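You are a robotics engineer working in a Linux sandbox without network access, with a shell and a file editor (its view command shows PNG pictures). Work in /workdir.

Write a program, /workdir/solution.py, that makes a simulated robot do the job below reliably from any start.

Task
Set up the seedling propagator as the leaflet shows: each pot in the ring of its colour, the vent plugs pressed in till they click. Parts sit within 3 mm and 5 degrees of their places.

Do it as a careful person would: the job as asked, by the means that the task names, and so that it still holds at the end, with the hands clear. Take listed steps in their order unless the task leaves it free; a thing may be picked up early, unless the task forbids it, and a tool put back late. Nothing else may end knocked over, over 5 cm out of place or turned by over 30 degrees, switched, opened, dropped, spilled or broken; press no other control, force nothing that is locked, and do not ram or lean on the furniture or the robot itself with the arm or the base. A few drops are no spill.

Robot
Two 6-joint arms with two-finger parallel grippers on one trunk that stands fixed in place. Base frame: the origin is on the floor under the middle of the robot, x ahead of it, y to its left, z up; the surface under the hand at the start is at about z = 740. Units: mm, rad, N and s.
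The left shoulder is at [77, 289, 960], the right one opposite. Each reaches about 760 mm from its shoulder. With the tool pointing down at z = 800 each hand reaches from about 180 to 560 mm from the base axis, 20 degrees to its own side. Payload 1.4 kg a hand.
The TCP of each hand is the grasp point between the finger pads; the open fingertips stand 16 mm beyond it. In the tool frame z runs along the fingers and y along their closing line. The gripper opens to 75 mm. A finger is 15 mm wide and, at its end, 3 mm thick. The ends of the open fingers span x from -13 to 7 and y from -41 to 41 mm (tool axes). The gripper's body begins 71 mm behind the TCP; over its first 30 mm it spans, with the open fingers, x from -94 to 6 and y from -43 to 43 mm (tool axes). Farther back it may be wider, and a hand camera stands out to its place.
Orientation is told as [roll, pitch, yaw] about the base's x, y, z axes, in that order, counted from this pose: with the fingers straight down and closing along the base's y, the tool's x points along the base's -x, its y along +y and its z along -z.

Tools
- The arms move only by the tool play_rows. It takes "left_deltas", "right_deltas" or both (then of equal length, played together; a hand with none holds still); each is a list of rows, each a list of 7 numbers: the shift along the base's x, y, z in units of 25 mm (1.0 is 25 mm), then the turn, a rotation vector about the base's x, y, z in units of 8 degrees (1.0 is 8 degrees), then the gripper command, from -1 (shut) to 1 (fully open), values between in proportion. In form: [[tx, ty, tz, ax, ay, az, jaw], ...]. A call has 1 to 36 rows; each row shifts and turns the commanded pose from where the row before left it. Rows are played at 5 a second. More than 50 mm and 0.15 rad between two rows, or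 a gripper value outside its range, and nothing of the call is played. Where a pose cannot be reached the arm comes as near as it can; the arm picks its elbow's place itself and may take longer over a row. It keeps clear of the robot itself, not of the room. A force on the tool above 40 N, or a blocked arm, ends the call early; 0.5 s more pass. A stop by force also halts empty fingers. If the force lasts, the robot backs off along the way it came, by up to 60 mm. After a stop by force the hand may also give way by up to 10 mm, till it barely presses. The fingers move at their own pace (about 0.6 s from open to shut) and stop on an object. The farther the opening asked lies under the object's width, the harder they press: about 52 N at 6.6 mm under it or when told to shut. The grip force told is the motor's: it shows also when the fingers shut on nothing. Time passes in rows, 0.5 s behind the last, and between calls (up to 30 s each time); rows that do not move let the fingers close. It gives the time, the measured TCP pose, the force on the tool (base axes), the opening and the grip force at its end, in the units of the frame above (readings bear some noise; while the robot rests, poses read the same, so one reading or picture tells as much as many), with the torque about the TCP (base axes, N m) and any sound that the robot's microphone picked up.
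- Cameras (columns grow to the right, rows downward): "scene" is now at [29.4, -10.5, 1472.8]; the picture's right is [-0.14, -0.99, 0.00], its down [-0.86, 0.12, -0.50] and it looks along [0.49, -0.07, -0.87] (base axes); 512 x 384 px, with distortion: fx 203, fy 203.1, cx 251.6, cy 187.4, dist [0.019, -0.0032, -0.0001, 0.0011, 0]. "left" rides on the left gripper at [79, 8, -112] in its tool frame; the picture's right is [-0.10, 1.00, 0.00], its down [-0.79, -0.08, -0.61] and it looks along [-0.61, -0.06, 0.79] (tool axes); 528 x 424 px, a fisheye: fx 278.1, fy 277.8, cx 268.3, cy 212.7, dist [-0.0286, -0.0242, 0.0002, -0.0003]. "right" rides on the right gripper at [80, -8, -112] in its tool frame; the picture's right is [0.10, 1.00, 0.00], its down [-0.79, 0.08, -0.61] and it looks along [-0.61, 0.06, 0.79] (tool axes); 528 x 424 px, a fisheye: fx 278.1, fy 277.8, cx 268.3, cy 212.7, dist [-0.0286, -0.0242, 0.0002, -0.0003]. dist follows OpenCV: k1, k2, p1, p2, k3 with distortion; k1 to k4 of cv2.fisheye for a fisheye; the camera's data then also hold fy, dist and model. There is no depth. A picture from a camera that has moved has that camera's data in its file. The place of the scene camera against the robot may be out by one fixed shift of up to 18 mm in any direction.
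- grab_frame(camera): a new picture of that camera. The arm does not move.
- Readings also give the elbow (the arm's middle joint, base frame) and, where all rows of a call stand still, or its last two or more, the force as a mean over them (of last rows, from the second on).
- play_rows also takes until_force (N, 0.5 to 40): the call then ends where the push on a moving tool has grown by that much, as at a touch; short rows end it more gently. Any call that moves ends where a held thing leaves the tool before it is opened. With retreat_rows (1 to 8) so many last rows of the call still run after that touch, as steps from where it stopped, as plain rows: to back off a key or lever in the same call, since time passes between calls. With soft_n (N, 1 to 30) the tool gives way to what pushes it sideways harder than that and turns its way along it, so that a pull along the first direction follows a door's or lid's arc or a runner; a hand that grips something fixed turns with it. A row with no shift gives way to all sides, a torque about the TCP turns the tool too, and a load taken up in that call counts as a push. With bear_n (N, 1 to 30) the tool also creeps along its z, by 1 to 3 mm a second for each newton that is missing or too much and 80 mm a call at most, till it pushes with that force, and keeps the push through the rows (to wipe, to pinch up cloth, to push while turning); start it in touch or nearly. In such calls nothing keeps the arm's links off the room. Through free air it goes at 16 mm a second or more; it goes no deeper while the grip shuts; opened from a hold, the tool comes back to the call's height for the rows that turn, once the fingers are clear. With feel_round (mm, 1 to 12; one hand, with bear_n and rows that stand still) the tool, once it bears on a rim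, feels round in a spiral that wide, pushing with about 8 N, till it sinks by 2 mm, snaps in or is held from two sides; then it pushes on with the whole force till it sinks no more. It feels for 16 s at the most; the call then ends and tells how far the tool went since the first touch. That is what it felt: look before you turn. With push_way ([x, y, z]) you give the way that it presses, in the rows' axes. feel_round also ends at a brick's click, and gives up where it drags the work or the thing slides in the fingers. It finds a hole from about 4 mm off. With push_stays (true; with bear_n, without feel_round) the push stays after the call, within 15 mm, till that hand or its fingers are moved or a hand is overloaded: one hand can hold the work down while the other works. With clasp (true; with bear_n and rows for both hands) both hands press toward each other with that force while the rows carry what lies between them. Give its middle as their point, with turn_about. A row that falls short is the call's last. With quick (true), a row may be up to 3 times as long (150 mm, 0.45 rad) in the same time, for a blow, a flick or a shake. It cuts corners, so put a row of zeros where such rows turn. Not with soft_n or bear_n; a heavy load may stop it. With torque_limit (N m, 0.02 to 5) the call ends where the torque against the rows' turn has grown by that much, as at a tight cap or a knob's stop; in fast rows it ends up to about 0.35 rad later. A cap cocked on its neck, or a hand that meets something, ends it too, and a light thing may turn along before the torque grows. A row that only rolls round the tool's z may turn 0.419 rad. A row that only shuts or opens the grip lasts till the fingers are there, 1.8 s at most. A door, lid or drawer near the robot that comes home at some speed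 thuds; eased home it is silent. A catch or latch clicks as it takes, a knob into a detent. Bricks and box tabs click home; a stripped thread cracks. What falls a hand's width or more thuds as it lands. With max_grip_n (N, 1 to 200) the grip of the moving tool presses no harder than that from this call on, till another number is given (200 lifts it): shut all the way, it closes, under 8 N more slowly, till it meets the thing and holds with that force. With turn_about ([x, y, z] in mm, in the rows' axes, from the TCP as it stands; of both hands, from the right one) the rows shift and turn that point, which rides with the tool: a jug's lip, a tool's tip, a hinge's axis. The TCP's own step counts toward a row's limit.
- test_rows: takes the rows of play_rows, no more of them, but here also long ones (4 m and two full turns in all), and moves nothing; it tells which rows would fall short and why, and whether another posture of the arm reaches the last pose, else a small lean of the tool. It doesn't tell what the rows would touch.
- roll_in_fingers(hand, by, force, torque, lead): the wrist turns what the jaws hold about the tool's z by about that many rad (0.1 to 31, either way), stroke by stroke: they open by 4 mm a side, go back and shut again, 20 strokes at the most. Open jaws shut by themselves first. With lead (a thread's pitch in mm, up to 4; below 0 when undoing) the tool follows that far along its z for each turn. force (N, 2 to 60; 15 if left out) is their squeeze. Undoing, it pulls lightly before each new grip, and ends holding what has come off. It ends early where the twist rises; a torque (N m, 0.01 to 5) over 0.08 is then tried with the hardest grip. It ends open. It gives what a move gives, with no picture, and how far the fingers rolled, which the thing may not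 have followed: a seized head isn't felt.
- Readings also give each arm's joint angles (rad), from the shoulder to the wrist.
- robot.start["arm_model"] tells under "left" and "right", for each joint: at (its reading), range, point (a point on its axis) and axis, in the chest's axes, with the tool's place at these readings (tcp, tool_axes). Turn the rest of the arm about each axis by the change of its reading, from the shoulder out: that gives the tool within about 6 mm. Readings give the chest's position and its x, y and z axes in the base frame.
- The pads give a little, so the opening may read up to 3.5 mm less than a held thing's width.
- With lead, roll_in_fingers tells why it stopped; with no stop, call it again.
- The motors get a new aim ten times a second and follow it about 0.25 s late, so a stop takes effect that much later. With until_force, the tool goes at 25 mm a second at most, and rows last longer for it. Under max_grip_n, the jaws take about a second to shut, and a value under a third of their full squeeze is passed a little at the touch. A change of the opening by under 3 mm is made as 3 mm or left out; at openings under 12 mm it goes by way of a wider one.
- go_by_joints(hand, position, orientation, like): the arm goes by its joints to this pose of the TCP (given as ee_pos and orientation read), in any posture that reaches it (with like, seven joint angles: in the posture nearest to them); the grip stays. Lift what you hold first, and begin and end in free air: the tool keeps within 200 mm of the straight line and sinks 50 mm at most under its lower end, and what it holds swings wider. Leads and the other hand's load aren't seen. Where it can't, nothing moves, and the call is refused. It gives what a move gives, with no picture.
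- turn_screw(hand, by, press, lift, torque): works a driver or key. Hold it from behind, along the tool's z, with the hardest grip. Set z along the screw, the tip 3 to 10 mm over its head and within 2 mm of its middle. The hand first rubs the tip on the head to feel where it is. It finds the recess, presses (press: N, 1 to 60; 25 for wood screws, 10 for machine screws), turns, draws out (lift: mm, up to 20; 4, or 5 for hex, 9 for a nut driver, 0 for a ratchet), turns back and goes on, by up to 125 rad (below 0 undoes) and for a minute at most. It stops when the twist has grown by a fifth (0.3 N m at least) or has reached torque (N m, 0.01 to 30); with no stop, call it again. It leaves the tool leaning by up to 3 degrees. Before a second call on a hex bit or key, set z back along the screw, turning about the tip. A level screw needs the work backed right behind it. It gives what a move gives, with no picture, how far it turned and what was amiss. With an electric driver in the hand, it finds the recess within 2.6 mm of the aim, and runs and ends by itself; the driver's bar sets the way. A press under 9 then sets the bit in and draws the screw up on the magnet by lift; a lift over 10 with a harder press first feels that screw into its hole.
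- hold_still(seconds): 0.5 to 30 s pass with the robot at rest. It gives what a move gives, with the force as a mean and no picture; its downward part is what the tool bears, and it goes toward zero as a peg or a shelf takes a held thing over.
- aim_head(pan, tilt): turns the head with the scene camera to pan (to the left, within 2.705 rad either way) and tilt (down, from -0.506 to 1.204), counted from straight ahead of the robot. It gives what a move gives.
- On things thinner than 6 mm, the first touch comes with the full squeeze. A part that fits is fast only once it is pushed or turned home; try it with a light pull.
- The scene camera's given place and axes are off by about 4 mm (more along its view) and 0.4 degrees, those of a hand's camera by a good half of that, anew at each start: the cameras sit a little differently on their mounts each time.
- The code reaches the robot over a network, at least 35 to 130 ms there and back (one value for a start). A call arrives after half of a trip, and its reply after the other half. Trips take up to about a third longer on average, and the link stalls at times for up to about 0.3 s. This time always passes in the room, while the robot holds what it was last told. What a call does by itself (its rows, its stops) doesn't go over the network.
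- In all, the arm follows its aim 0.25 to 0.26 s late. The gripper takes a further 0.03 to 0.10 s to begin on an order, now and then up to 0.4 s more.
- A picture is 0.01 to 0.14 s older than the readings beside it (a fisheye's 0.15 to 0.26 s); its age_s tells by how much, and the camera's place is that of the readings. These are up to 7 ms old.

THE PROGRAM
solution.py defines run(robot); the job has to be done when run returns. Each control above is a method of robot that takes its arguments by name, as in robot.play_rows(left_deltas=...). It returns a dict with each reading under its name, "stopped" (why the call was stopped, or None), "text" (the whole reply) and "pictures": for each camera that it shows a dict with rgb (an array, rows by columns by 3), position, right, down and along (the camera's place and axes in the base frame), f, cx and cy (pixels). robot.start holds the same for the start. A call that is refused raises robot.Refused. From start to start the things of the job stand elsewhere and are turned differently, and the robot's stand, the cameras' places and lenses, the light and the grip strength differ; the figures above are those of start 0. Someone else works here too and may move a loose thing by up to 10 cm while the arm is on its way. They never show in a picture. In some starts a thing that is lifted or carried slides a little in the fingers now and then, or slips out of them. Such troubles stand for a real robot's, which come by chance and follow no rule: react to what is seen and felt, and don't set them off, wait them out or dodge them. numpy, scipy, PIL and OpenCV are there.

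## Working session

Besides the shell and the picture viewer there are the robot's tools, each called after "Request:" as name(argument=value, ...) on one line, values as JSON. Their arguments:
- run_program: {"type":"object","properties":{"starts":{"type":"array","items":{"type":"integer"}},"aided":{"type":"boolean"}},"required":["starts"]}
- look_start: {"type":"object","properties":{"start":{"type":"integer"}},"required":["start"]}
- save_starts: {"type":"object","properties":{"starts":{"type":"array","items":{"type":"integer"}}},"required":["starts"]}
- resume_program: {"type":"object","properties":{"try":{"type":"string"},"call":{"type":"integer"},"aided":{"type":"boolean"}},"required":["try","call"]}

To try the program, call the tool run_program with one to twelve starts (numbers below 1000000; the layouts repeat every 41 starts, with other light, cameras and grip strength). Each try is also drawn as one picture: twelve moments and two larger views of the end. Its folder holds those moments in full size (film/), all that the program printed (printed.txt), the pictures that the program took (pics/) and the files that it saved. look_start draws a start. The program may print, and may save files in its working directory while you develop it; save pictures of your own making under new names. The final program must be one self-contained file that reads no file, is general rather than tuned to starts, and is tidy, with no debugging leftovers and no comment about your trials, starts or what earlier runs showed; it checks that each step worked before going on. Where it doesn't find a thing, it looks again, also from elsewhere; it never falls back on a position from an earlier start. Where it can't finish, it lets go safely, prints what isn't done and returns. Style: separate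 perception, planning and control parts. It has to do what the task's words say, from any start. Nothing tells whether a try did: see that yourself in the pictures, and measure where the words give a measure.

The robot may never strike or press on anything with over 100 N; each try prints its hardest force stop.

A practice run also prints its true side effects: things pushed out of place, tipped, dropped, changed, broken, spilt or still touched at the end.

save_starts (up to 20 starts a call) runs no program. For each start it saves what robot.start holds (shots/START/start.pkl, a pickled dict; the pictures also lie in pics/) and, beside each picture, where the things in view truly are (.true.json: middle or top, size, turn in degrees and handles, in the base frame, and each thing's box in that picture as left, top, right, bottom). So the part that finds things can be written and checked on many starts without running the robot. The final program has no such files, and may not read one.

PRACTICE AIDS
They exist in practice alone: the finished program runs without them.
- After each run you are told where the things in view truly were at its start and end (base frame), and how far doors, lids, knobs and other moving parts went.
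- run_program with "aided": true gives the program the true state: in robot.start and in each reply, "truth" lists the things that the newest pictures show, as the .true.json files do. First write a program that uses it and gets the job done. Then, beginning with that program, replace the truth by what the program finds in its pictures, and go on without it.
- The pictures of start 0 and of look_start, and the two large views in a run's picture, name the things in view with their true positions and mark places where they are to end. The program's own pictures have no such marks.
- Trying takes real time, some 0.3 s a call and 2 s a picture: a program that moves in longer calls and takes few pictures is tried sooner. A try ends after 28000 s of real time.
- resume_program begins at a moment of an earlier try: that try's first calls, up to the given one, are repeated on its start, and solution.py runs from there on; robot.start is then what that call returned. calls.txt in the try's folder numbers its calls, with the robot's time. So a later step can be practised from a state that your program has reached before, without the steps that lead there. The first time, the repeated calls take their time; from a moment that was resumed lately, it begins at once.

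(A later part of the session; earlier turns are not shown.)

```bash
cd /workdir && cat src/a_geometry.py src/b_models.py
```

```text
"""Sets up the seedling propagator: rack, gauge tube, float, four pots, dome and two vent plugs.

The file has four parts: models (geometry of the parts and of the arms), perception (finding the parts and fitting
their outlines to the pictures), planning (grasps, free places and paths) and control (moves and the job's steps).
Units are mm and rad. A pose is a 4 x 4 matrix.
"""
import collections
import contextlib
import functools
import itertools

import cv2
import numpy as np
from scipy import ndimage
from scipy.spatial import ConvexHull
from scipy.spatial.transform import Rotation

TABLE = 740.0
DEG = np.pi / 180
UP = np.array([0.0, 0.0, 1.0])
FINGERS_DOWN = np.diag([-1.0, 1.0, -1.0])
PAD_MIDDLE, FINGER_WIDTH = np.array([1.0, 0.0, 8.0]), 15.0

# The kit's measures that say where the parts go.
TRAY_FLOOR, LEDGE, RIM, PLATE, TUBE_FLOOR, ROOF, STUB = 4.0, 26.0, 34.0, 22.0, 4.0, 78.4, 6.0
RINGS = {"yellow": (56, 27), "white": (56, -27), "blue": (-56, 27), "orange": (-56, -27)}
VENTS = (55.2, -55.2)
LEAFLET_HALF, LEAFLET_HEIGHT, LEAFLET_LEAN = 210.0, 265.0, 27 * DEG
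# The front edge of the deck on which the arms stand.
DECK_FRONT, DECK_TOP = 161.0, 860.0

NEAR, FAR = 0.08, -0.08
COLOURS = ["green", "blue", "yellow", "orange", "coral", "red", "pale", "white", "light", "dark"]


# ======================================================================================================================
# Models
# ======================================================================================================================

def turn(vector):
    return cv2.Rodrigues(np.asarray(vector, float))[0]


def turn_vector(matrix):
    return Rotation.from_matrix(matrix).as_rotvec()


def turn_between(start, end):
    """The shortest turn, as a vector, that takes one unit vector to another."""
    axis = np.cross(start, end)
    return unit(axis) * np.arctan2(length(axis), start @ end)


def about_x(angle):
    return turn([angle, 0, 0])


def about_y(angle):
    return turn([0, angle, 0])


def about_z(angle):
    return turn([0, 0, angle])


def make_pose(position=(0, 0, 0), axes=None):
    pose = np.eye(4)
    pose[:3, 3] = position
    if axes is not None:
        pose[:3, :3] = axes
    return pose


def inverse(pose):
    return make_pose(-pose[:3, :3].T @ pose[:3, 3], pose[:3, :3].T)


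def carry(pose, points):
    """Points, given in a pose's frame, in its parent's frame. One point may be given with many poses."""
    return np.asarray(points, float) @ np.swapaxes(pose[..., :3, :3], -1, -2) + pose[..., :3, 3]


def shifted(pose, shift):
    return make_pose(pose[:3, 3] + shift, pose[:3, :3])


def nudged(pose, step):
    """The pose after a shift (step[:3]) and a turn about its own origin (step[3:]), both in its parent's axes."""
    return make_pose(pose[:3, 3] + step[:3], turn(step[3:]) @ pose[:3, :3])


def step_between(start, end):
    return np.r_[end[:3, 3] - start[:3, 3], turn_vector(end[:3, :3] @ start[:3, :3].T)]


def heading(pose):
    return np.arctan2(pose[1, 0], pose[0, 0])


def lean(pose):
    return np.arccos(np.clip(pose[2, 2], -1, 1))


def is_lying(pose):
    return abs(pose[2, 2]) < 0.5


def length(vector):
    return np.linalg.norm(vector, axis=-1)


def unit(vector):
    return vector / np.maximum(length(vector), 1e-9)[..., None]


def ramp(value, start, end):
    return np.clip((value - start) / (end - start), 0, 1)


def circle(radius, z, centre=(0, 0), count=40):
    angle = np.arange(count) * 2 * np.pi / count
    return np.c_[centre[0] + radius * np.cos(angle), centre[1] + radius * np.sin(angle), np.full(count, float(z))]


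def rectangle(half_x, half_y, z):
    return np.array([[half_x, half_y, z], [-half_x, half_y, z], [-half_x, -half_y, z], [half_x, -half_y, z]], float)


def along_line(corners, eye, spacing):
    """Points on a closed line at even steps of the angle of sight, with the line's direction at each."""
    sides = np.roll(corners, -1, 0) - corners
    sight = corners + sides / 2 - eye
    ends = np.r_[0, np.cumsum(length(np.cross(sides, unit(sight))) / length(sight) + 1e-9)]
    count = int(np.clip(ends[-1] / spacing, 8, 160))
    marks = (np.arange(count) + 0.5) * ends[-1] / count
    side = np.searchsorted(ends, marks) - 1
    part = (marks - ends[side]) / (ends[side + 1] - ends[side])
    return corners[side] + sides[side] * part[:, None], unit(sides[side])


class Solid:
    """A convex piece of a part. Its outline is looked for in pictures if it has a colour."""

    def __init__(self, vertices, colour=None, clear=False):
        self.vertices = np.asarray(vertices, float)
        self.colour, self.clear = colour, clear
        self.planes = np.unique(ConvexHull(self.vertices).equations.round(5), axis=0)
        self.centre = (self.vertices.min(0) + self.vertices.max(0)) / 2
        self.radius = length(self.vertices - self.centre).max()

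    def distance(self, points):
        """About the distance of points from the solid, below zero inside it."""
        return (points @ self.planes[:, :3].T + self.planes[:, 3]).max(-1)

    def blocks(self, eye, points, grown):
        """Which of the sight lines from the eye to the points pass through the solid, grown by a margin."""
        sight = points - eye
        near = length(np.cross(unit(sight), self.centre - eye)) < self.radius + 2 * abs(grown)
        if near.any():
            height = self.planes[:, :3] @ eye + self.planes[:, 3] - grown
            rate = sight[near] @ self.planes[:, :3].T
            crossing = -height / np.where(np.abs(rate) < 1e-9, 1e-9, rate)
            enter = np.where(rate <= -1e-9, crossing, 0).max(1)
            leave = np.where(rate > -1e-9, crossing, 1).min(1)
            near[near] = enter < leave
        return near

    def outline(self, eye):
        """The vertices on the solid's silhouette, in order."""
        along = unit(self.centre - eye)
        side = unit(np.cross(along, [0.31, 0.95, 0.04]))
        sight = self.vertices - eye
        flat = sight @ np.array([side, np.cross(along, side)]).T / np.maximum(sight @ along, 1)[:, None]
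        return self.vertices[cv2.convexHull(flat.astype(np.float32), returnPoints=False).ravel()]


def box(xs, ys, zs, colour=None, clear=False):
    return Solid(list(itertools.product(xs, ys, zs)), colour, clear)


def lathe(profile, colour=None, count=40):
    """A convex solid of revolution, from (radius, height) pairs."""
    return Solid(np.vstack([circle(radius, z, count=count) for radius, z in profile]), colour)


class Mark:
    """A closed level line on a part that shows as an edge, with a colour on its inner or its outer side.

    With facing above (or below) zero it is used just where its outward normal points toward (or away from) the eye by
    that much. Some marks are used just from within some distance, or within some range of the sight line's steepness.
    """

    def __init__(self, corners, colour, inside, facing=0.0, within=np.inf, steep=(0.04, 1)):
        self.corners, self.colour, self.inside = corners, colour, inside
        self.facing, self.within, self.steep = facing, within, steep

    def shows_from(self, eye):
        sight = eye - self.corners.mean(0)
        return self.steep[0] < unit(sight)[2] <= self.steep[1] and length(sight) < self.within


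class Grip:
    """A way to hold a part: where, along which line and how hard the fingers close, and how low their tips go.

    Fingers that come askew need more room, and turn the part as they close.
    """

    def __init__(self, place, azimuth, width, low, top, squeeze=200, cost=0.0, skew=0.0):
        self.place, self.azimuth, self.width, self.low, self.top = place, azimuth + skew, width, low, top
        self.squeeze, self.cost, self.depth = squeeze, cost + 10 * abs(skew), top - low
        self.span = (width + FINGER_WIDTH * abs(np.sin(skew))) / np.cos(skew)

    def opening(self, gap):
        return min(round(self.span + gap), 75)

    def tool(self, tilt):
        """The tool's pose in the part's frame, leaning by the tilt about the closing line."""
        axes = about_z(self.azimuth - np.pi / 2) @ about_y(-tilt) @ FINGERS_DOWN
        height = self.low + 7 * (np.cos(tilt) + abs(np.sin(tilt)))
        return make_pose(np.r_[self.place, height] - axes @ PAD_MIDDLE, axes)


class Rest:
    """A way in which a part rests on the table: its pose in a level frame below its origin, and grips in that frame."""

    def __init__(self, vertices, leaning, grips):
        vertices = vertices @ about_y(leaning).T
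        self.pose, self.grips = make_pose(-vertices[:, 2].min() * UP, about_y(leaning)), grips
        self.bounds, self.lies = np.c_[vertices.min(0), vertices.max(0)][:2], is_lying(self.pose)

    def sole(self, margin):
        """Points all over the part's footprint, widened by a margin, in the part's frame."""
        xs, ys = (np.linspace(low, high, int((high - low) / 18) + 2) for low, high in self.bounds + [-margin, margin])
        return carry(inverse(self.pose), list(itertools.product(xs, ys, [0])))

    def below(self, pose):
        """The pose in which a part that is about in this attitude comes to rest."""
        way = pose[:2, 2] if self.lies else (pose @ inverse(self.pose))[:2, 0]
        return make_pose([*pose[:2, 3], TABLE], about_z(np.arctan2(way[1], way[0]))) @ self.pose


class Kind:
    """The shape of a part. Its frame has the origin in the middle of its foot, x along its length and z up."""

    def __init__(self, name, solids, marks=(), grips=(), is_round=False, bulk=None, veil=None, backdrops=(), snaps=False):
        self.name, self.solids, self.marks, self.is_round = name, solids, marks, is_round
        self.bulk, self.veil, self.backdrops, self.snaps = bulk or solids, veil, backdrops, snaps
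        self.vertices = np.vstack([solid.vertices for solid in solids])
        self.hull = box(*np.c_[self.vertices.min(0), self.vertices.max(0)])
        self.height, self.is_flat = self.vertices[:, 2].max(), bool(backdrops)
        self.rests = [Rest(self.vertices, 0, grips)]
        self.turns = np.array([make_pose(axes=about_z(a * DEG)) for a in range(0, 360, 15 if is_round else 180)])

    def may_lie(self, leaning, waist):
        """Adds that the part may lie on its side, where it is gripped across at some height of its own."""
        rest, upright = Rest(self.vertices, leaning * DEG, []), self.rests[0].grips[0]
        x, y, z = carry(rest.pose, waist * UP)
        rest.grips = [Grip((x, y), side * np.pi / 2, upright.width, max(z - 10, 1.8), 2 * z, upright.squeeze, skew=skew * DEG)
                      for side in (1, -1) for skew in (0, 25, -25, 45, -45)]
        self.rests.append(rest)
        return self

    def may_stand_on_head(self, low, top):
        self.rests.append(Rest(self.vertices, np.pi, [Grip((0, 0), 0, self.rests[0].grips[0].width, low, top)]))
        return self

    def rest_at(self, pose):
        return min(self.rests, key=lambda rest: abs(lean(rest.pose) - lean(pose)))

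    def edges(self, eye, spacing):
        """The edge points that the part does not hide itself: places, directions, outward ways and colours."""
        found = []
        for solid in (solid for solid in self.solids if solid.colour):
            points, ways = along_line(solid.outline(eye), eye, spacing)
            outward = unit(np.cross(ways, points - eye))
            outward *= np.sign(((points - solid.centre) * outward).sum(1))[:, None]
            beside, keep = points + 0.8 * outward, np.ones(len(points), bool)
            for other in (other for other in self.solids if other is not solid):
                if other.colour == solid.colour:
                    keep &= ~other.blocks(eye, eye + 3 * (beside - eye), 0)
                elif not other.clear and not solid.clear:
                    keep &= ~other.blocks(eye, beside, 0)
            found.append((points[keep], ways[keep], outward[keep], np.full(keep.sum(), COLOURS.index(solid.colour))))
        for mark in (mark for mark in self.marks if mark.shows_from(eye)):
            points, ways = along_line(mark.corners, eye, spacing)
            outward = np.cross(ways, UP)
            keep = np.sign(mark.facing) * (unit(eye - points) * outward).sum(1) >= abs(mark.facing)
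            for other in (other for other in self.solids if not other.clear):
                keep &= ~other.blocks(eye, points + 3.5 * unit(eye - points), 0.3)
            outward = outward if mark.inside else -outward
            found.append((points[keep], ways[keep], outward[keep], np.full(keep.sum(), COLOURS.index(mark.colour))))
        return [np.concatenate(column) for column in zip(*found)]


def bevelled_box(half_x, half_y, low, high, bevel, colour, clear=False):
    sides = [rectangle(half_x - dx, half_y - bevel + dx, z) for z in (low + bevel, high - bevel) for dx in (0, bevel)]
    ends = [rectangle(half_x - bevel, half_y - bevel, z) for z in (low, high)]
    return Solid(np.vstack(sides + ends), colour, clear)


def make_tray():
    solids = [bevelled_box(101, 66, 0, RIM, 1.6, "green", clear=True), box((-100, 100), (-65, 65), (0, TRAY_FLOOR - 1))]
    grips = []
    for side in (1, -1):
        for inner_x, inner_y, top in ((97.8, 63, RIM - 0.3), (91, 55.8, LEDGE)):
            solids += [box((side * inner_x, side * 100), (-65, 65), (0, top)),
                       box((-100, 100), (side * inner_y, side * 65), (0, top))]
        grips += [Grip((side * 96, 0), 0, 10, 12, RIM), Grip((0, side * 61), np.pi / 2, 10, 12, RIM)]
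    steps = [(97.8, 63, RIM, False), (97.8, 63, LEDGE, True), (91, 55.8, LEDGE, False), (91, 55.8, TRAY_FLOOR, True)]
    marks = [Mark(rectangle(x, y, z), "light", inside, FAR, 300) for x, y, z, inside in steps]
    marks += [Mark(rectangle(100.6, 65.6, RIM - 1.2), "light", True, NEAR, 200),
              Mark(rectangle(97.8, 63, RIM), "light", False, NEAR, 200)]
    return Kind("tray", solids, marks, grips, bulk=solids[1:])


def make_rack():
    """The rack is held by a tab or, where those are out of reach, by the edge of its plate beside a hole."""
    solids, grips = [box((-89.6, 89.6), (-54.55, 54.55), (PLATE - 1, PLATE), "pale")], []
    for side in (1, -1):
        solids += [box((-3.5, 3.5), (side * 26, side * 52), (PLATE, 44))]
        solids += [box((x - 4, x + 4), (side * 46, side * 53), (0, PLATE - 1)) for x in (-84, 84)]
        grips += [Grip((0, side * 39), 0, 7, 28, 44), Grip((0, side * 39), np.pi / 2, 26, 28, 44)]
    marks = [Mark(circle(11.75, PLATE), "light", False, NEAR)]
    for colour, (x, y) in RINGS.items():
        marks += [Mark(circle(24.5, PLATE + 0.2, (x, y)), colour, True),
                  Mark(circle(19.25, PLATE + 0.2, (x, y)), colour, False, NEAR)]
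        grips += [Grip((np.sign(x) * 81, y), 0, 16, 12, PLATE, cost=6),
                  Grip((x, np.sign(y) * 49), np.pi / 2, 10, 12, PLATE, cost=6)]
    disks = [(24.5, place, colour) for colour, place in RINGS.items()] + [(12.5, (0, 0), "dark")]
    disks = [Solid(np.vstack([circle(radius, z, place, 16) for z in (PLATE - 1, PLATE)]), colour)
             for radius, place, colour in disks]
    return Kind("rack", solids, marks, grips, backdrops=[solids[0], *disks])


def make_dome():
    shell = Solid(np.vstack([rectangle(95.1, 59.6, 0), rectangle(95.1, 59.6, 10.5), rectangle(87.4, 52.8, ROOF + 0.6)]),
                  "pale", clear=True)
    marks = [Mark(rectangle(95.1, 59.6, 10.5), "light", True, FAR), Mark(rectangle(93.8, 59.1, 10.5), "light", False, NEAR)]
    for x in VENTS:
        marks += [Mark(circle(14, ROOF, (x, 0)), "green", True), Mark(circle(9.55, ROOF, (x, 0)), "green", False)]
    return Kind("dome", [shell, bevelled_box(6.5, 23.55, ROOF - 0.6, 100, 1.2, "green")], marks,
                [Grip((0, 0), 0, 13, 84, 100), Grip((0, 0), np.pi / 2, 47, 84, 100)], veil=shell)


def make_pot(colour):
    shade = "pale" if colour == "white" else colour
    solids = [lathe([(15.4, 0), (19.1, 33.6)], shade), lathe([(21, 33.6), (21, 43.3)], shade),
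              lathe([(3, 43.3), (15, 56), (12, 68)], count=10)]
    inner, outer = circle(18.9, 43.3), circle(21, 43.3)
    marks = [Mark(inner, colour, False, 0.35, 260), Mark(inner, colour, False, within=260, steep=(0.92, 1))]
    if colour == "white":
        marks = [Mark(inner, colour, False, within=260), Mark(outer, colour, True, within=260)]
    return Kind(colour + " pot", solids, marks, [Grip((0, 0), 0, 42, 29, 45, 30)], True).may_lie(80.5, 38.5)


def make_tube():
    solids = [lathe([(9.6, 0), (10.88, 1.2), (10.88, 43.7), (10.55, 44)], "dark")]
    marks = [Mark(circle(7.3, 42.5), "light", False, FAR, steep=(0.04, 0.9)),
             Mark(circle(8.1, 43.8), "light", False, steep=(0.9, 1))]
    return Kind("tube", solids, marks, [Grip((0, 0), 0, 22, 30, 44)], True).may_lie(90, 34).may_stand_on_head(24, 44)


def make_float():
    solids = [lathe([(6.4, 0), (6.77, 0.6), (6.77, 30.1), (3.1, 31.1)], "coral"), lathe([(3.1, 31), (3.1, 50)], "coral"),
              lathe([(3.1, 49.5), (5.83, 51.8), (5.83, 65.3), (5.1, 66)], "coral")]
    return Kind("float", solids, [], [Grip((0, 0), 0, 12, 52, 66)], True).may_lie(90, 58)


def make_plug():
    solids = [lathe([(13.8, STUB - 0.3), (13.8, 18.5), (12.3, 20)], "red"), lathe([(9, 0), (9, STUB)], "red")]
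    marks = [Mark(circle(radius, 20), "dark", inside, 0, 210, (0.3, 1)) for radius, inside in ((9.6, True), (7.9, False))]
    plug = Kind("plug", solids, marks, [Grip((0, 0), 0, 28, 10, 20)], True, snaps=True)
    return plug.may_lie(90, 14).may_stand_on_head(3, 20)


def make_deck():
    return Kind("deck", [box((-100, DECK_FRONT), (-455, 455), (DECK_TOP - 20, DECK_TOP))])


class OpenFingers:
    """The outline of the open fingers, as the hand's own camera sees it."""
    name, solids, is_round, is_flat = "fingers", (), False, False
    OUTLINE = np.array([[-46.9, 1.95, -32.8], [-7.05, 0, 13.9], [7.9, 0, 14.1], [6.6, 3.04, 12], [6.1, 7.72, -12.1],
                        [7.3, 22.65, -51.3]])

    def __init__(self, opening):
        self.outlines = [(self.OUTLINE + [0, opening / 2, 0]) * [1, side, 1] for side in (1, -1)]

    def edges(self, eye, spacing):
        found = []
        for outline, k in itertools.product(self.outlines, (0, 3, 4)):
            points = np.linspace(outline[k], outline[k + 1], 32)[3:-3]
            ways = np.tile(unit(outline[k + 1] - outline[k]), (len(points), 1))
            outward = unit(np.cross(ways, points - eye))
            outward *= np.sign(outward[:, 1] * outline[0, 1])[:, None] * (1 if k else -1)
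            found.append((points, ways, outward, np.full(len(points), COLOURS.index("dark"))))
        return [np.concatenate(column) for column in zip(*found)]


# Level cuts through a finger: z, the ends in x, and the thickness.
FINGER_CUTS = np.array([[15, -7, 8, 3], [-12, -29, 7, 8], [-51, -62, 7, 23], [-70, -80, 7, 24]], float)


@functools.lru_cache(maxsize=None)
def hand_kind(opening):
    """The fingers and the gripper's body in the tool's frame."""
    solids = [box((-94, 8), (-60, 60), (-101, -68))]
    for side, cuts in itertools.product((1, -1), (FINGER_CUTS[:2], FINGER_CUTS[1:])):
        solids.append(Solid([(x, side * (opening / 2 + y), z) for z, *xs, thick in cuts for x in xs for y in (0, thick)]))
    return Kind("hand", solids)


@functools.lru_cache(maxsize=None)
def hand_points(opening):
    """Points on the fingers, and on the body, the wrist and the camera with some room around, in the tool's frame."""
    points = []
    for z in (15, 11, 6, 0, -8, -18, -30, -45, -60):
        back, front, thick = (np.interp(-z, -FINGER_CUTS[:, 0], FINGER_CUTS[:, k]) for k in (1, 2, 3))
        points += [(x, side * (opening / 2 + y), z) for x in np.linspace(back, front, 3) for y in (0, thick)
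                   for side in (1, -1)]
    points += itertools.product(np.linspace(-100, 12, 5), np.linspace(-60, 60, 6), [-66])
    points += itertools.product([-100, 12], np.linspace(-60, 60, 6), [-105])
    points += itertools.product([5], [-30, 0, 30], [-140, -180, -220, -260])
    points += [(x, y, z) for x, y, _ in circle(90, 0, (-44, 0), 14)[3:12] for z in (-132, -200)]
    points += [(87 + x, y, z - 122) for x, z, _ in circle(25, 0, count=8) for y in (-28, 0, 28)]
    return np.array(points, float)


class Arm:
    """The kinematics of one arm."""
    LIMITS = np.array([[-2.583, 3.019], [-1.536, 2.059], [0.42, 3.054], [-1.536, 1.536], [0.035, 3.107], [-2.059, 2.059]])
    STIFFNESS = 1000 * np.array([80.0, 80, 80, 10, 10, 10])
    SHOULDER, UPPER, FORE, WRIST, TOOL = 20, 264, np.array([245, 0, 60]), 74, np.array([44, 0, 166.3])
    FLANGE = np.array([[0, 0, 1], [0, 1, 0], [-1, 0, 0]], float)

    def __init__(self, side):
        self.side, self.sign = side, 1 if side == "left" else -1
        self.base = np.array([60.0, 300 * self.sign, 960])

    def chain(self, joints):
        """The tool's pose, and the twist that each joint gives it (velocity at the origin, then the axis)."""
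        ways = np.array([[0, 0, -self.sign], [0, 1, 0], [0, 1, 0], [0, 1, 0], [0, 0, self.sign], [-self.sign, 0, 0]])
        links = [[self.SHOULDER, 0, 0], [0, 0, self.UPPER], self.FORE, [self.WRIST, 0, 0], [0, 0, 0],
                 self.FLANGE @ self.TOOL]
        point, axes, points, lines = self.base, np.eye(3), [], []
        for angle, way, link in zip(joints - np.array([0, 0, 1, 0, 1, 0]) * np.pi / 2, ways, links):
            points.append(point)
            lines.append(axes @ way)
            axes = axes @ turn(angle * way)
            point = point + axes @ link
        return make_pose(point, axes @ self.FLANGE), np.c_[np.cross(points, lines), lines].T

    def forward(self, joints):
        return self.chain(joints)[0]

    def jacobian(self, joints, point):
        """How a point that rides with the tool shifts, and how the tool turns, with each joint."""
        twists = self.chain(joints)[1]
        return np.vstack([twists[:3] + np.cross(twists[3:].T, point).T, twists[3:]])

    def inverse(self, poses):
        """The joints for one or many poses of the tool. Where a pose is out of reach, the elbow is past its limit."""
        axes = poses[..., :3, :3]
        x, y, z = np.moveaxis(poses[..., :3, 3] - axes @ self.TOOL - self.base, -1, 0)
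        yaw = np.arctan2(y, x)
        cos, sin, flange = np.cos(yaw)[..., None], np.sin(yaw)[..., None], axes @ self.FLANGE.T
        ahead, aside = cos * flange[..., 0, :] + sin * flange[..., 1, :], cos * flange[..., 1, :] - sin * flange[..., 0, :]
        pitch = np.arctan2(-flange[..., 2, 0], ahead[..., 0])
        out, up = np.hypot(x, y) - self.SHOULDER - self.WRIST * np.cos(pitch), z + self.WRIST * np.sin(pitch)
        fore = length(self.FORE)
        stretch = (out ** 2 + up ** 2 - self.UPPER ** 2 - fore ** 2) / (2 * self.UPPER * fore)
        bend = np.arccos(np.clip(stretch, -1, 0.989)) - np.clip(7 * (stretch - 0.989), 0, 2)
        shoulder = np.arctan2(out, up) - np.arctan2(fore * np.sin(bend), self.UPPER + fore * np.cos(bend))
        elbow = bend + np.arctan2(self.FORE[2], self.FORE[0])
        return np.stack([-self.sign * yaw, shoulder, elbow, pitch - shoulder - elbow + np.pi / 2,
                         np.pi / 2 + self.sign * np.arcsin(np.clip(aside[..., 0], -1, 1)),
                         -self.sign * np.arctan2(-aside[..., 2], aside[..., 1])], -1)

    def margin(self, joints):
        """How far the joints are from the nearest limit; the stretched arm counts as one."""
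        return np.minimum(joints - self.LIMITS[:, 0], self.LIMITS[:, 1] - joints).min(-1)

    def within(self, joints, elbow=0.46):
        """The joints with the hand drawn in till the elbow is bent this much, and kept off their limits."""
        joints = joints + np.maximum(elbow - joints[..., 2:3], 0) * np.array([0, -0.49, 1, -0.51, 0, 0])
        return np.clip(joints, self.LIMITS[:, 0] + 0.04, self.LIMITS[:, 1] - 0.04)
```

```bash
cd /workdir && sed -n 1,330p src/c_percep.py
```

```text
# ======================================================================================================================
# Perception
# ======================================================================================================================

WOOD_CHROMA = np.array([0.13, -0.17])
# For the first six COLOURS, seen from the wood's chroma: hue (degrees), its half width, least and full strength.
HUES = [(192, 27, 0.14, 0.36), (135, 25, 0.27, 0.45), (277, 20, 0.12, 0.35), (326, 24, 0.10, 0.30),
        (339, 17, 0.20, 0.50), (4, 15, 0.18, 0.45)]
# Through the dome only these colours show, as a faint tint.
VEILED = [COLOURS.index(colour) for colour in ("blue", "yellow", "orange", "coral")]
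TINTS = np.array([[np.cos(hue * DEG), np.sin(hue * DEG)] for hue, *_ in HUES]) / 0.14


def spread(level=0.0, upright=0.0, tilt=0.0, yaw=0.0):
    """Standard deviations of a pose: in x and y, in z, and (in degrees) about x and y and about z."""
    return np.array([level, level, upright, tilt * DEG, tilt * DEG, yaw * DEG])


# How a part may lie off in the fingers (in the tool's axes) when they have just closed, how it may slide there, and
# how it may turn there when it catches on something.
IN_HAND = np.array([0.8, 0.5, 0.8, 0.6 * DEG, 1.5 * DEG, 0.6 * DEG])
SLIDING = np.array([0.7, 0.1, 0.7, 0.2 * DEG, 1.2 * DEG, 0.2 * DEG])
TURNING = np.array([0, 0, 0, 0, 3 * DEG, 0])


class View:
    """A picture of a hand's fisheye camera, with one map for each colour that the parts have."""

    def __init__(self, picture, camera):
        self.rgb = picture["rgb"].astype(np.float32)
        self.size = np.array(self.rgb.shape[1::-1])
        self.focal = np.array([picture["f"], picture["fy"]])
        self.middle = np.array([picture["cx"], picture["cy"]])
        self.dist = np.r_[1, picture["dist"]]
        self.field = self.shows(np.indices(self.size).T)
        self.chroma, light = self._against_wood(camera)
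        self.maps = self._colour_maps(self.chroma, light)

    def pixels(self, local):
        """The pixels of points given in the camera's own frame."""
        radius = np.hypot(local[..., 0], local[..., 1]) + 1e-9
        angle = np.minimum(np.arctan2(radius, local[..., 2]), 1.4)
        bent = angle * np.polyval(self.dist[::-1], angle ** 2)
        return local[..., :2] * (bent / radius)[..., None] * self.focal + self.middle

    def shows(self, pixels):
        return ((pixels > 4) & (pixels < self.size - 5)).all(-1) & (length(pixels - self.middle) < 0.93 * self.focal[0])

    @staticmethod
    def sample(image, pixels):
        """An image's values at a two-dimensional array of pixels."""
        return cv2.remap(image, pixels.astype(np.float32), None, cv2.INTER_LINEAR, borderMode=cv2.BORDER_REPLICATE)

    def lookup(self, pixels, colours, veiled):
        """How much of its own colour each pixel has."""
        column, row = np.moveaxis(np.clip(np.rint(pixels), 0, self.size - 1).astype(int), -1, 0)
        values = self.maps[row, column, colours]
        if veiled.any():
            values = np.where(veiled, (self.chroma[row, column] * TINTS[colours * veiled]).sum(-1), values)
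        return values

    def _against_wood(self, camera):
        """Chroma and brightness, counted from those of the table's wood to be rid of the camera's colour cast."""
        logs = np.log(cv2.GaussianBlur(self.rgb, (0, 0), 0.7) + 12)
        chroma, light = logs[..., [0, 2]] - logs[..., 1:2], logs.mean(-1)
        table = np.moveaxis(np.mgrid[200:760:8, -560:480:8, TABLE:TABLE + 1], 0, -1)[:, :, 0]
        spots = self.pixels(carry(inverse(camera), table))
        tones, lights = (self.sample(image, spots)[self.shows(spots)] for image in (chroma, light))
        wood, level = WOOD_CHROMA, np.median(light)
        for reach in (0.15, 0.1, 0.07):
            alike = (length(tones - wood) < reach) & (lights > 4.1)
            if alike.sum() > 20:
                wood, level = np.median(tones[alike], 0), np.median(lights[alike])
        return chroma - wood.astype(np.float32), light - np.float32(level)

    @staticmethod
    def _colour_maps(away, light):
        hue, strength = np.arctan2(away[..., 1], away[..., 0]) / np.float32(DEG), length(away)
        maps = [ramp(strength, low, high) * ramp(np.abs((hue - middle + 180) % 360 - 180), width + 6, width - 6)
                for middle, width, low, high in HUES]
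        neutral = ramp(away @ np.float32([-0.6, 0.8]), 0.03, 0.15) * ramp(length(away + WOOD_CHROMA), 0.28, 0.16)
        pale = neutral * ramp(light, -0.75, -0.45)
        return np.stack([*maps, pale, 0.6 * pale + light, light / 0.6, -light / 0.6], -1).astype(np.float32)


class HeadView(View):
    """A picture of the head's camera, which has an ordinary lens."""

    def pixels(self, local):
        flat = np.clip(local[..., :2] / np.maximum(local[..., 2:], 1), -1.7, 1.7)
        return flat * np.polyval(self.dist[2::-1], (flat ** 2).sum(-1))[..., None] * self.focal + self.middle

    def shows(self, pixels):
        return ((pixels > 1) & (pixels < self.size - 2)).all(-1)


def camera_pose(picture):
    axes = np.array([picture["right"], picture["down"], picture["along"]], float).T
    return make_pose(picture["position"], turn(turn_vector(axes)))


def find_leaflets(picture):
    """The poses of the leaflets' feet, from the paper's lower and side edges in a picture of the head's camera."""
    camera = camera_pose(picture)
    view = HeadView(picture, camera)
    paper = cv2.GaussianBlur(np.clip(view.maps[..., COLOURS.index("white")], 0, 1), (0, 0), 0.6)
    probes = []
    for inset in (7, -12):
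        edge = [(inset, y) for y in np.linspace(-195, 195, 14)]
        edge += [(up, side * (LEAFLET_HALF - inset)) for up in np.linspace(20, 140, 7) for side in (1, -1)]
        probes += [(up * np.sin(LEAFLET_LEAN), y, up * np.cos(LEAFLET_LEAN)) for up, y in edge]
    feet = np.moveaxis(np.mgrid[500:960:6, -700:900:8, TABLE:TABLE + 1], 0, -1).reshape(-1, 1, 3)
    yaws, scores = np.arange(-20, 21, 2) * DEG, []
    for yaw in yaws:
        values = view.sample(paper, view.pixels(carry(inverse(camera), feet + probes @ about_z(yaw).T)))
        inside, outside = np.split(values, 2, axis=1)
        scores.append((inside - outside).mean(1))
    best, found = np.max(scores, 0), []
    while best.max() > 0.42:
        k = np.argmax(best)
        found.append(make_pose(feet[k, 0], about_z(yaws[np.argmax(np.array(scores)[:, k])])))
        best[np.abs(feet[:, 0, 1] - feet[k, 0, 1]) < 2 * LEAFLET_HALF] = 0
    return found


class Frame:
    """A pose relative to a parent frame, or to the base if it has none."""

    def __init__(self, parent=None, pose=np.eye(4)):
        self.parent, self.pose = parent, pose

    @property
    def world(self):
        return self.parent.world @ self.pose if self.parent else self.pose

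    def lineage(self):
        return [self] + (self.parent.lineage() if self.parent else [])

    @property
    def root(self):
        return self.lineage()[-1]

    def move_by(self, step):
        self.pose = nudged(self.pose, step)

    def twists(self):
        """The twist in the base frame that each of the six numbers of a step gives."""
        axes = self.parent.world[:3, :3] if self.parent else np.eye(3)
        return np.block([[axes, np.cross(self.world[:3, 3], axes.T).T], [np.zeros((3, 3)), axes]])


class Thing(Frame):
    def __init__(self, kind, parent=None, pose=np.eye(4)):
        super().__init__(parent, pose)
        self.kind = kind

    @property
    def middle(self):
        return carry(self.world, self.kind.hull.centre)

    @property
    def rest(self):
        return self.kind.rest_at(self.world)

    def spread(self, level, upright=0.0, tilt=0.0, yaw=0.0):
        """Standard deviations for this thing's pose. How a round thing is turned does not matter while it stands."""
        return spread(level, upright, tilt, 0 if self.kind.is_round and not is_lying(self.world) else yaw)


class Posture(Frame):
    """The tool's pose as the joints' readings give it, with offsets for the sag that the motors do not see."""

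    def __init__(self, arm, parent):
        super().__init__(parent)
        self.arm, self.joints, self.offsets = arm, np.zeros(6), np.zeros(6)

    def read(self, joints):
        self.joints = joints
        self.pose, self._twists = self.arm.chain(joints + self.offsets)

    def move_by(self, step):
        self.offsets = self.offsets + step
        self.read(self.joints)

    def twists(self):
        return self._twists


class Belief:
    """The frames whose poses are estimated, with the covariance of their errors (a Kalman filter's state)."""

    def __init__(self):
        self.frames, self.covariance = [], np.zeros((0, 0))

    def slot(self, frame):
        return slice(6 * self.frames.index(frame), 6 * self.frames.index(frame) + 6)

    def reset(self, frame, deviations, keep=0.0):
        """Forgets the frame's error, or all but a part of it, and gives it these deviations anew."""
        if frame not in self.frames:
            self.frames.append(frame)
            self.covariance = np.pad(self.covariance, (0, 6))
        self.covariance[self.slot(frame)] *= keep
        self.covariance[:, self.slot(frame)] *= keep
        self.loosen(frame, np.maximum(deviations, spread(0.02, 0.02, 0.005, 0.005)) * np.sqrt(1 - keep ** 2))

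    def loosen(self, frame, deviations, pivot=None):
        """Adds doubt to a frame's pose; it turns about its origin or about a pivot, given in its parent's frame."""
        steps = np.diag(deviations)
        if pivot is not None:
            steps[:3] += np.cross(steps[3:].T, frame.pose[:3, 3] - pivot).T
        self.covariance[self.slot(frame), self.slot(frame)] += steps @ steps.T

    def slopes(self, frame, points, ways):
        """How points that ride on a frame shift along the given ways, for a step of each estimated frame."""
        wrenches, slopes = np.c_[ways, np.cross(points, ways)], np.zeros((len(points), len(self.covariance)))
        for link in (link for link in frame.lineage() if link in self.frames):
            slopes[:, self.slot(link)] = wrenches @ link.twists()
        return slopes

    def pin(self, frame, deviation):
        """Takes in that the frame's origin is where it is thought to be, within this deviation."""
        slopes = self.slopes(frame, np.tile(frame.world[:3, 3], (3, 1)), np.eye(3))
        shared = slopes @ self.covariance
        self.covariance -= shared.T @ np.linalg.solve(shared @ slopes.T + deviation ** 2 * np.eye(3), shared)


class Track:
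    """What one picture shows of one thing: how many edge points, which part of all, and how well they match."""

    def __init__(self, thing):
        self.thing, self.count, self.seen, self.match, self.fill = thing, 0, 0.0, 0.0, 0.0

    def choose_edges(self, view, camera, screens):
        """Picks the edge points that are neither hidden nor seen against their own colour; gives their number."""
        own, eye = self.thing.world, camera[:3, 3]
        edges = self.thing.kind.edges(carry(inverse(own), eye), 0.011)
        world = carry(own, edges[0])
        keep = view.shows(view.pixels(carry(inverse(camera), world)))
        veiled, mute = np.zeros((2, len(world)), bool)
        world += 2.5 * unit(eye - world)
        for other in screens:
            back = inverse(other.world)
            start, ends = carry(back, eye), carry(back, world)
            if other is not self.thing and keep.any() and other.kind.hull.blocks(start, ends, 2).any():
                for solid in (solid for solid in other.kind.solids if not solid.clear):
                    keep &= ~solid.blocks(start, ends, 1.0)
                if other.kind.veil:
                    veiled |= other.kind.veil.blocks(start, ends, 0)
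            for backdrop in other.kind.backdrops if self.thing.kind.is_round else ():
                mute |= (edges[3] == COLOURS.index(backdrop.colour)) & backdrop.blocks(start, 2 * ends - start, 0)
        self.seen = (keep & ~veiled).sum() / max(len(keep), 1)
        if self.thing.kind.is_flat:
            self.seen *= ramp(unit(eye - carry(own, PLATE * UP)) @ own[:3, 2], 0.15, 0.4)
        keep &= ~mute & (~veiled | np.isin(edges[3], VEILED))
        self.points, self.ways, self.outward, self.colours, self.veiled = (array[keep] for array in (*edges, veiled))
        self.count = int(keep.sum())
        return self.count

    @property
    def good(self):
        return self.count >= 10 and self.match >= 0.42

    @property
    def convincing(self):
        return self.match >= 0.6 and self.in_view > 0.5

    @property
    def absent(self):
        return self.in_view > 0.7 and self.match < 0.3

    @property
    def quality(self):
        return self.match * ramp(self.fill, 0.15, 0.6)

    @property
    def evidence(self):
        return self.count * (self.match - 0.35)

    @property
    def in_view(self):
        return np.sqrt(ramp(self.count, 8, 24 if self.thing.kind.is_round else 150) * ramp(self.seen, 0.1, 0.8))


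class Fit:
    """Updates a belief from one picture, by fitting the things' outlines to the edges in it."""

    def __init__(self, view, camera, belief, things, screens):
        self.view, self.camera, self.belief, self.screens = view, camera, belief, screens
        self.tracks = {thing: Track(thing) for thing in things}
        self.prior = np.linalg.inv(belief.covariance)
        self.normal, self.drift = self.prior, np.zeros(len(self.prior))

    def run(self):
        """Fits all things, then fits again without those that the picture does not bear out."""
        tracks = self._settle(list(self.tracks.values()), (6, 4, 3, 2), search=True)
        self._settle([track for track in tracks if track.good], (2, 1.5))
        self.belief.covariance = np.linalg.inv(self.normal)
        return self.tracks

    def _settle(self, tracks, reaches, search=False):
        for k, reach in enumerate(reaches):
            if k % 2 == 0:
                tracks = [track for track in tracks if track.choose_edges(self.view, self.camera.world, self.screens) >= 10]
            for track in tracks:
                self._find_edges(track, reach, self._best_shift(track) if search and k == 0 else 0)
            for scale in (reach, reach / 2, reach / 3):
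                self._improve(tracks, scale)
        return tracks

    def _draw(self, track):
        """The pixels of the edge points, and the normals there, which point away from the colour."""
        to_camera = inverse(self.camera.world) @ track.thing.world
        pixels, ahead, out = (self.view.pixels(carry(to_camera, track.points + 0.05 * way))
                              for way in (0, track.ways, track.outward))
        normals = unit(ahead - pixels)[:, ::-1] * [1, -1]
        track.normals = normals * np.where(((out - pixels) * normals).sum(1) < 0, -1, 1)[:, None]
        track.found = pixels
        return pixels, track.normals

    def _best_shift(self, track):
        """The shift in the picture, within the belief's doubt, at which the outline meets its colours best."""
        pixels, normals = self._draw(track)
        slopes = self._misses(track)[1][::4]
        reach = min(3.5 * np.sqrt(((slopes @ self.belief.covariance) * slopes).sum(1).max()), 40)
        if reach < 3:
            return 0
        stride = max(1, len(pixels) // 90)
```

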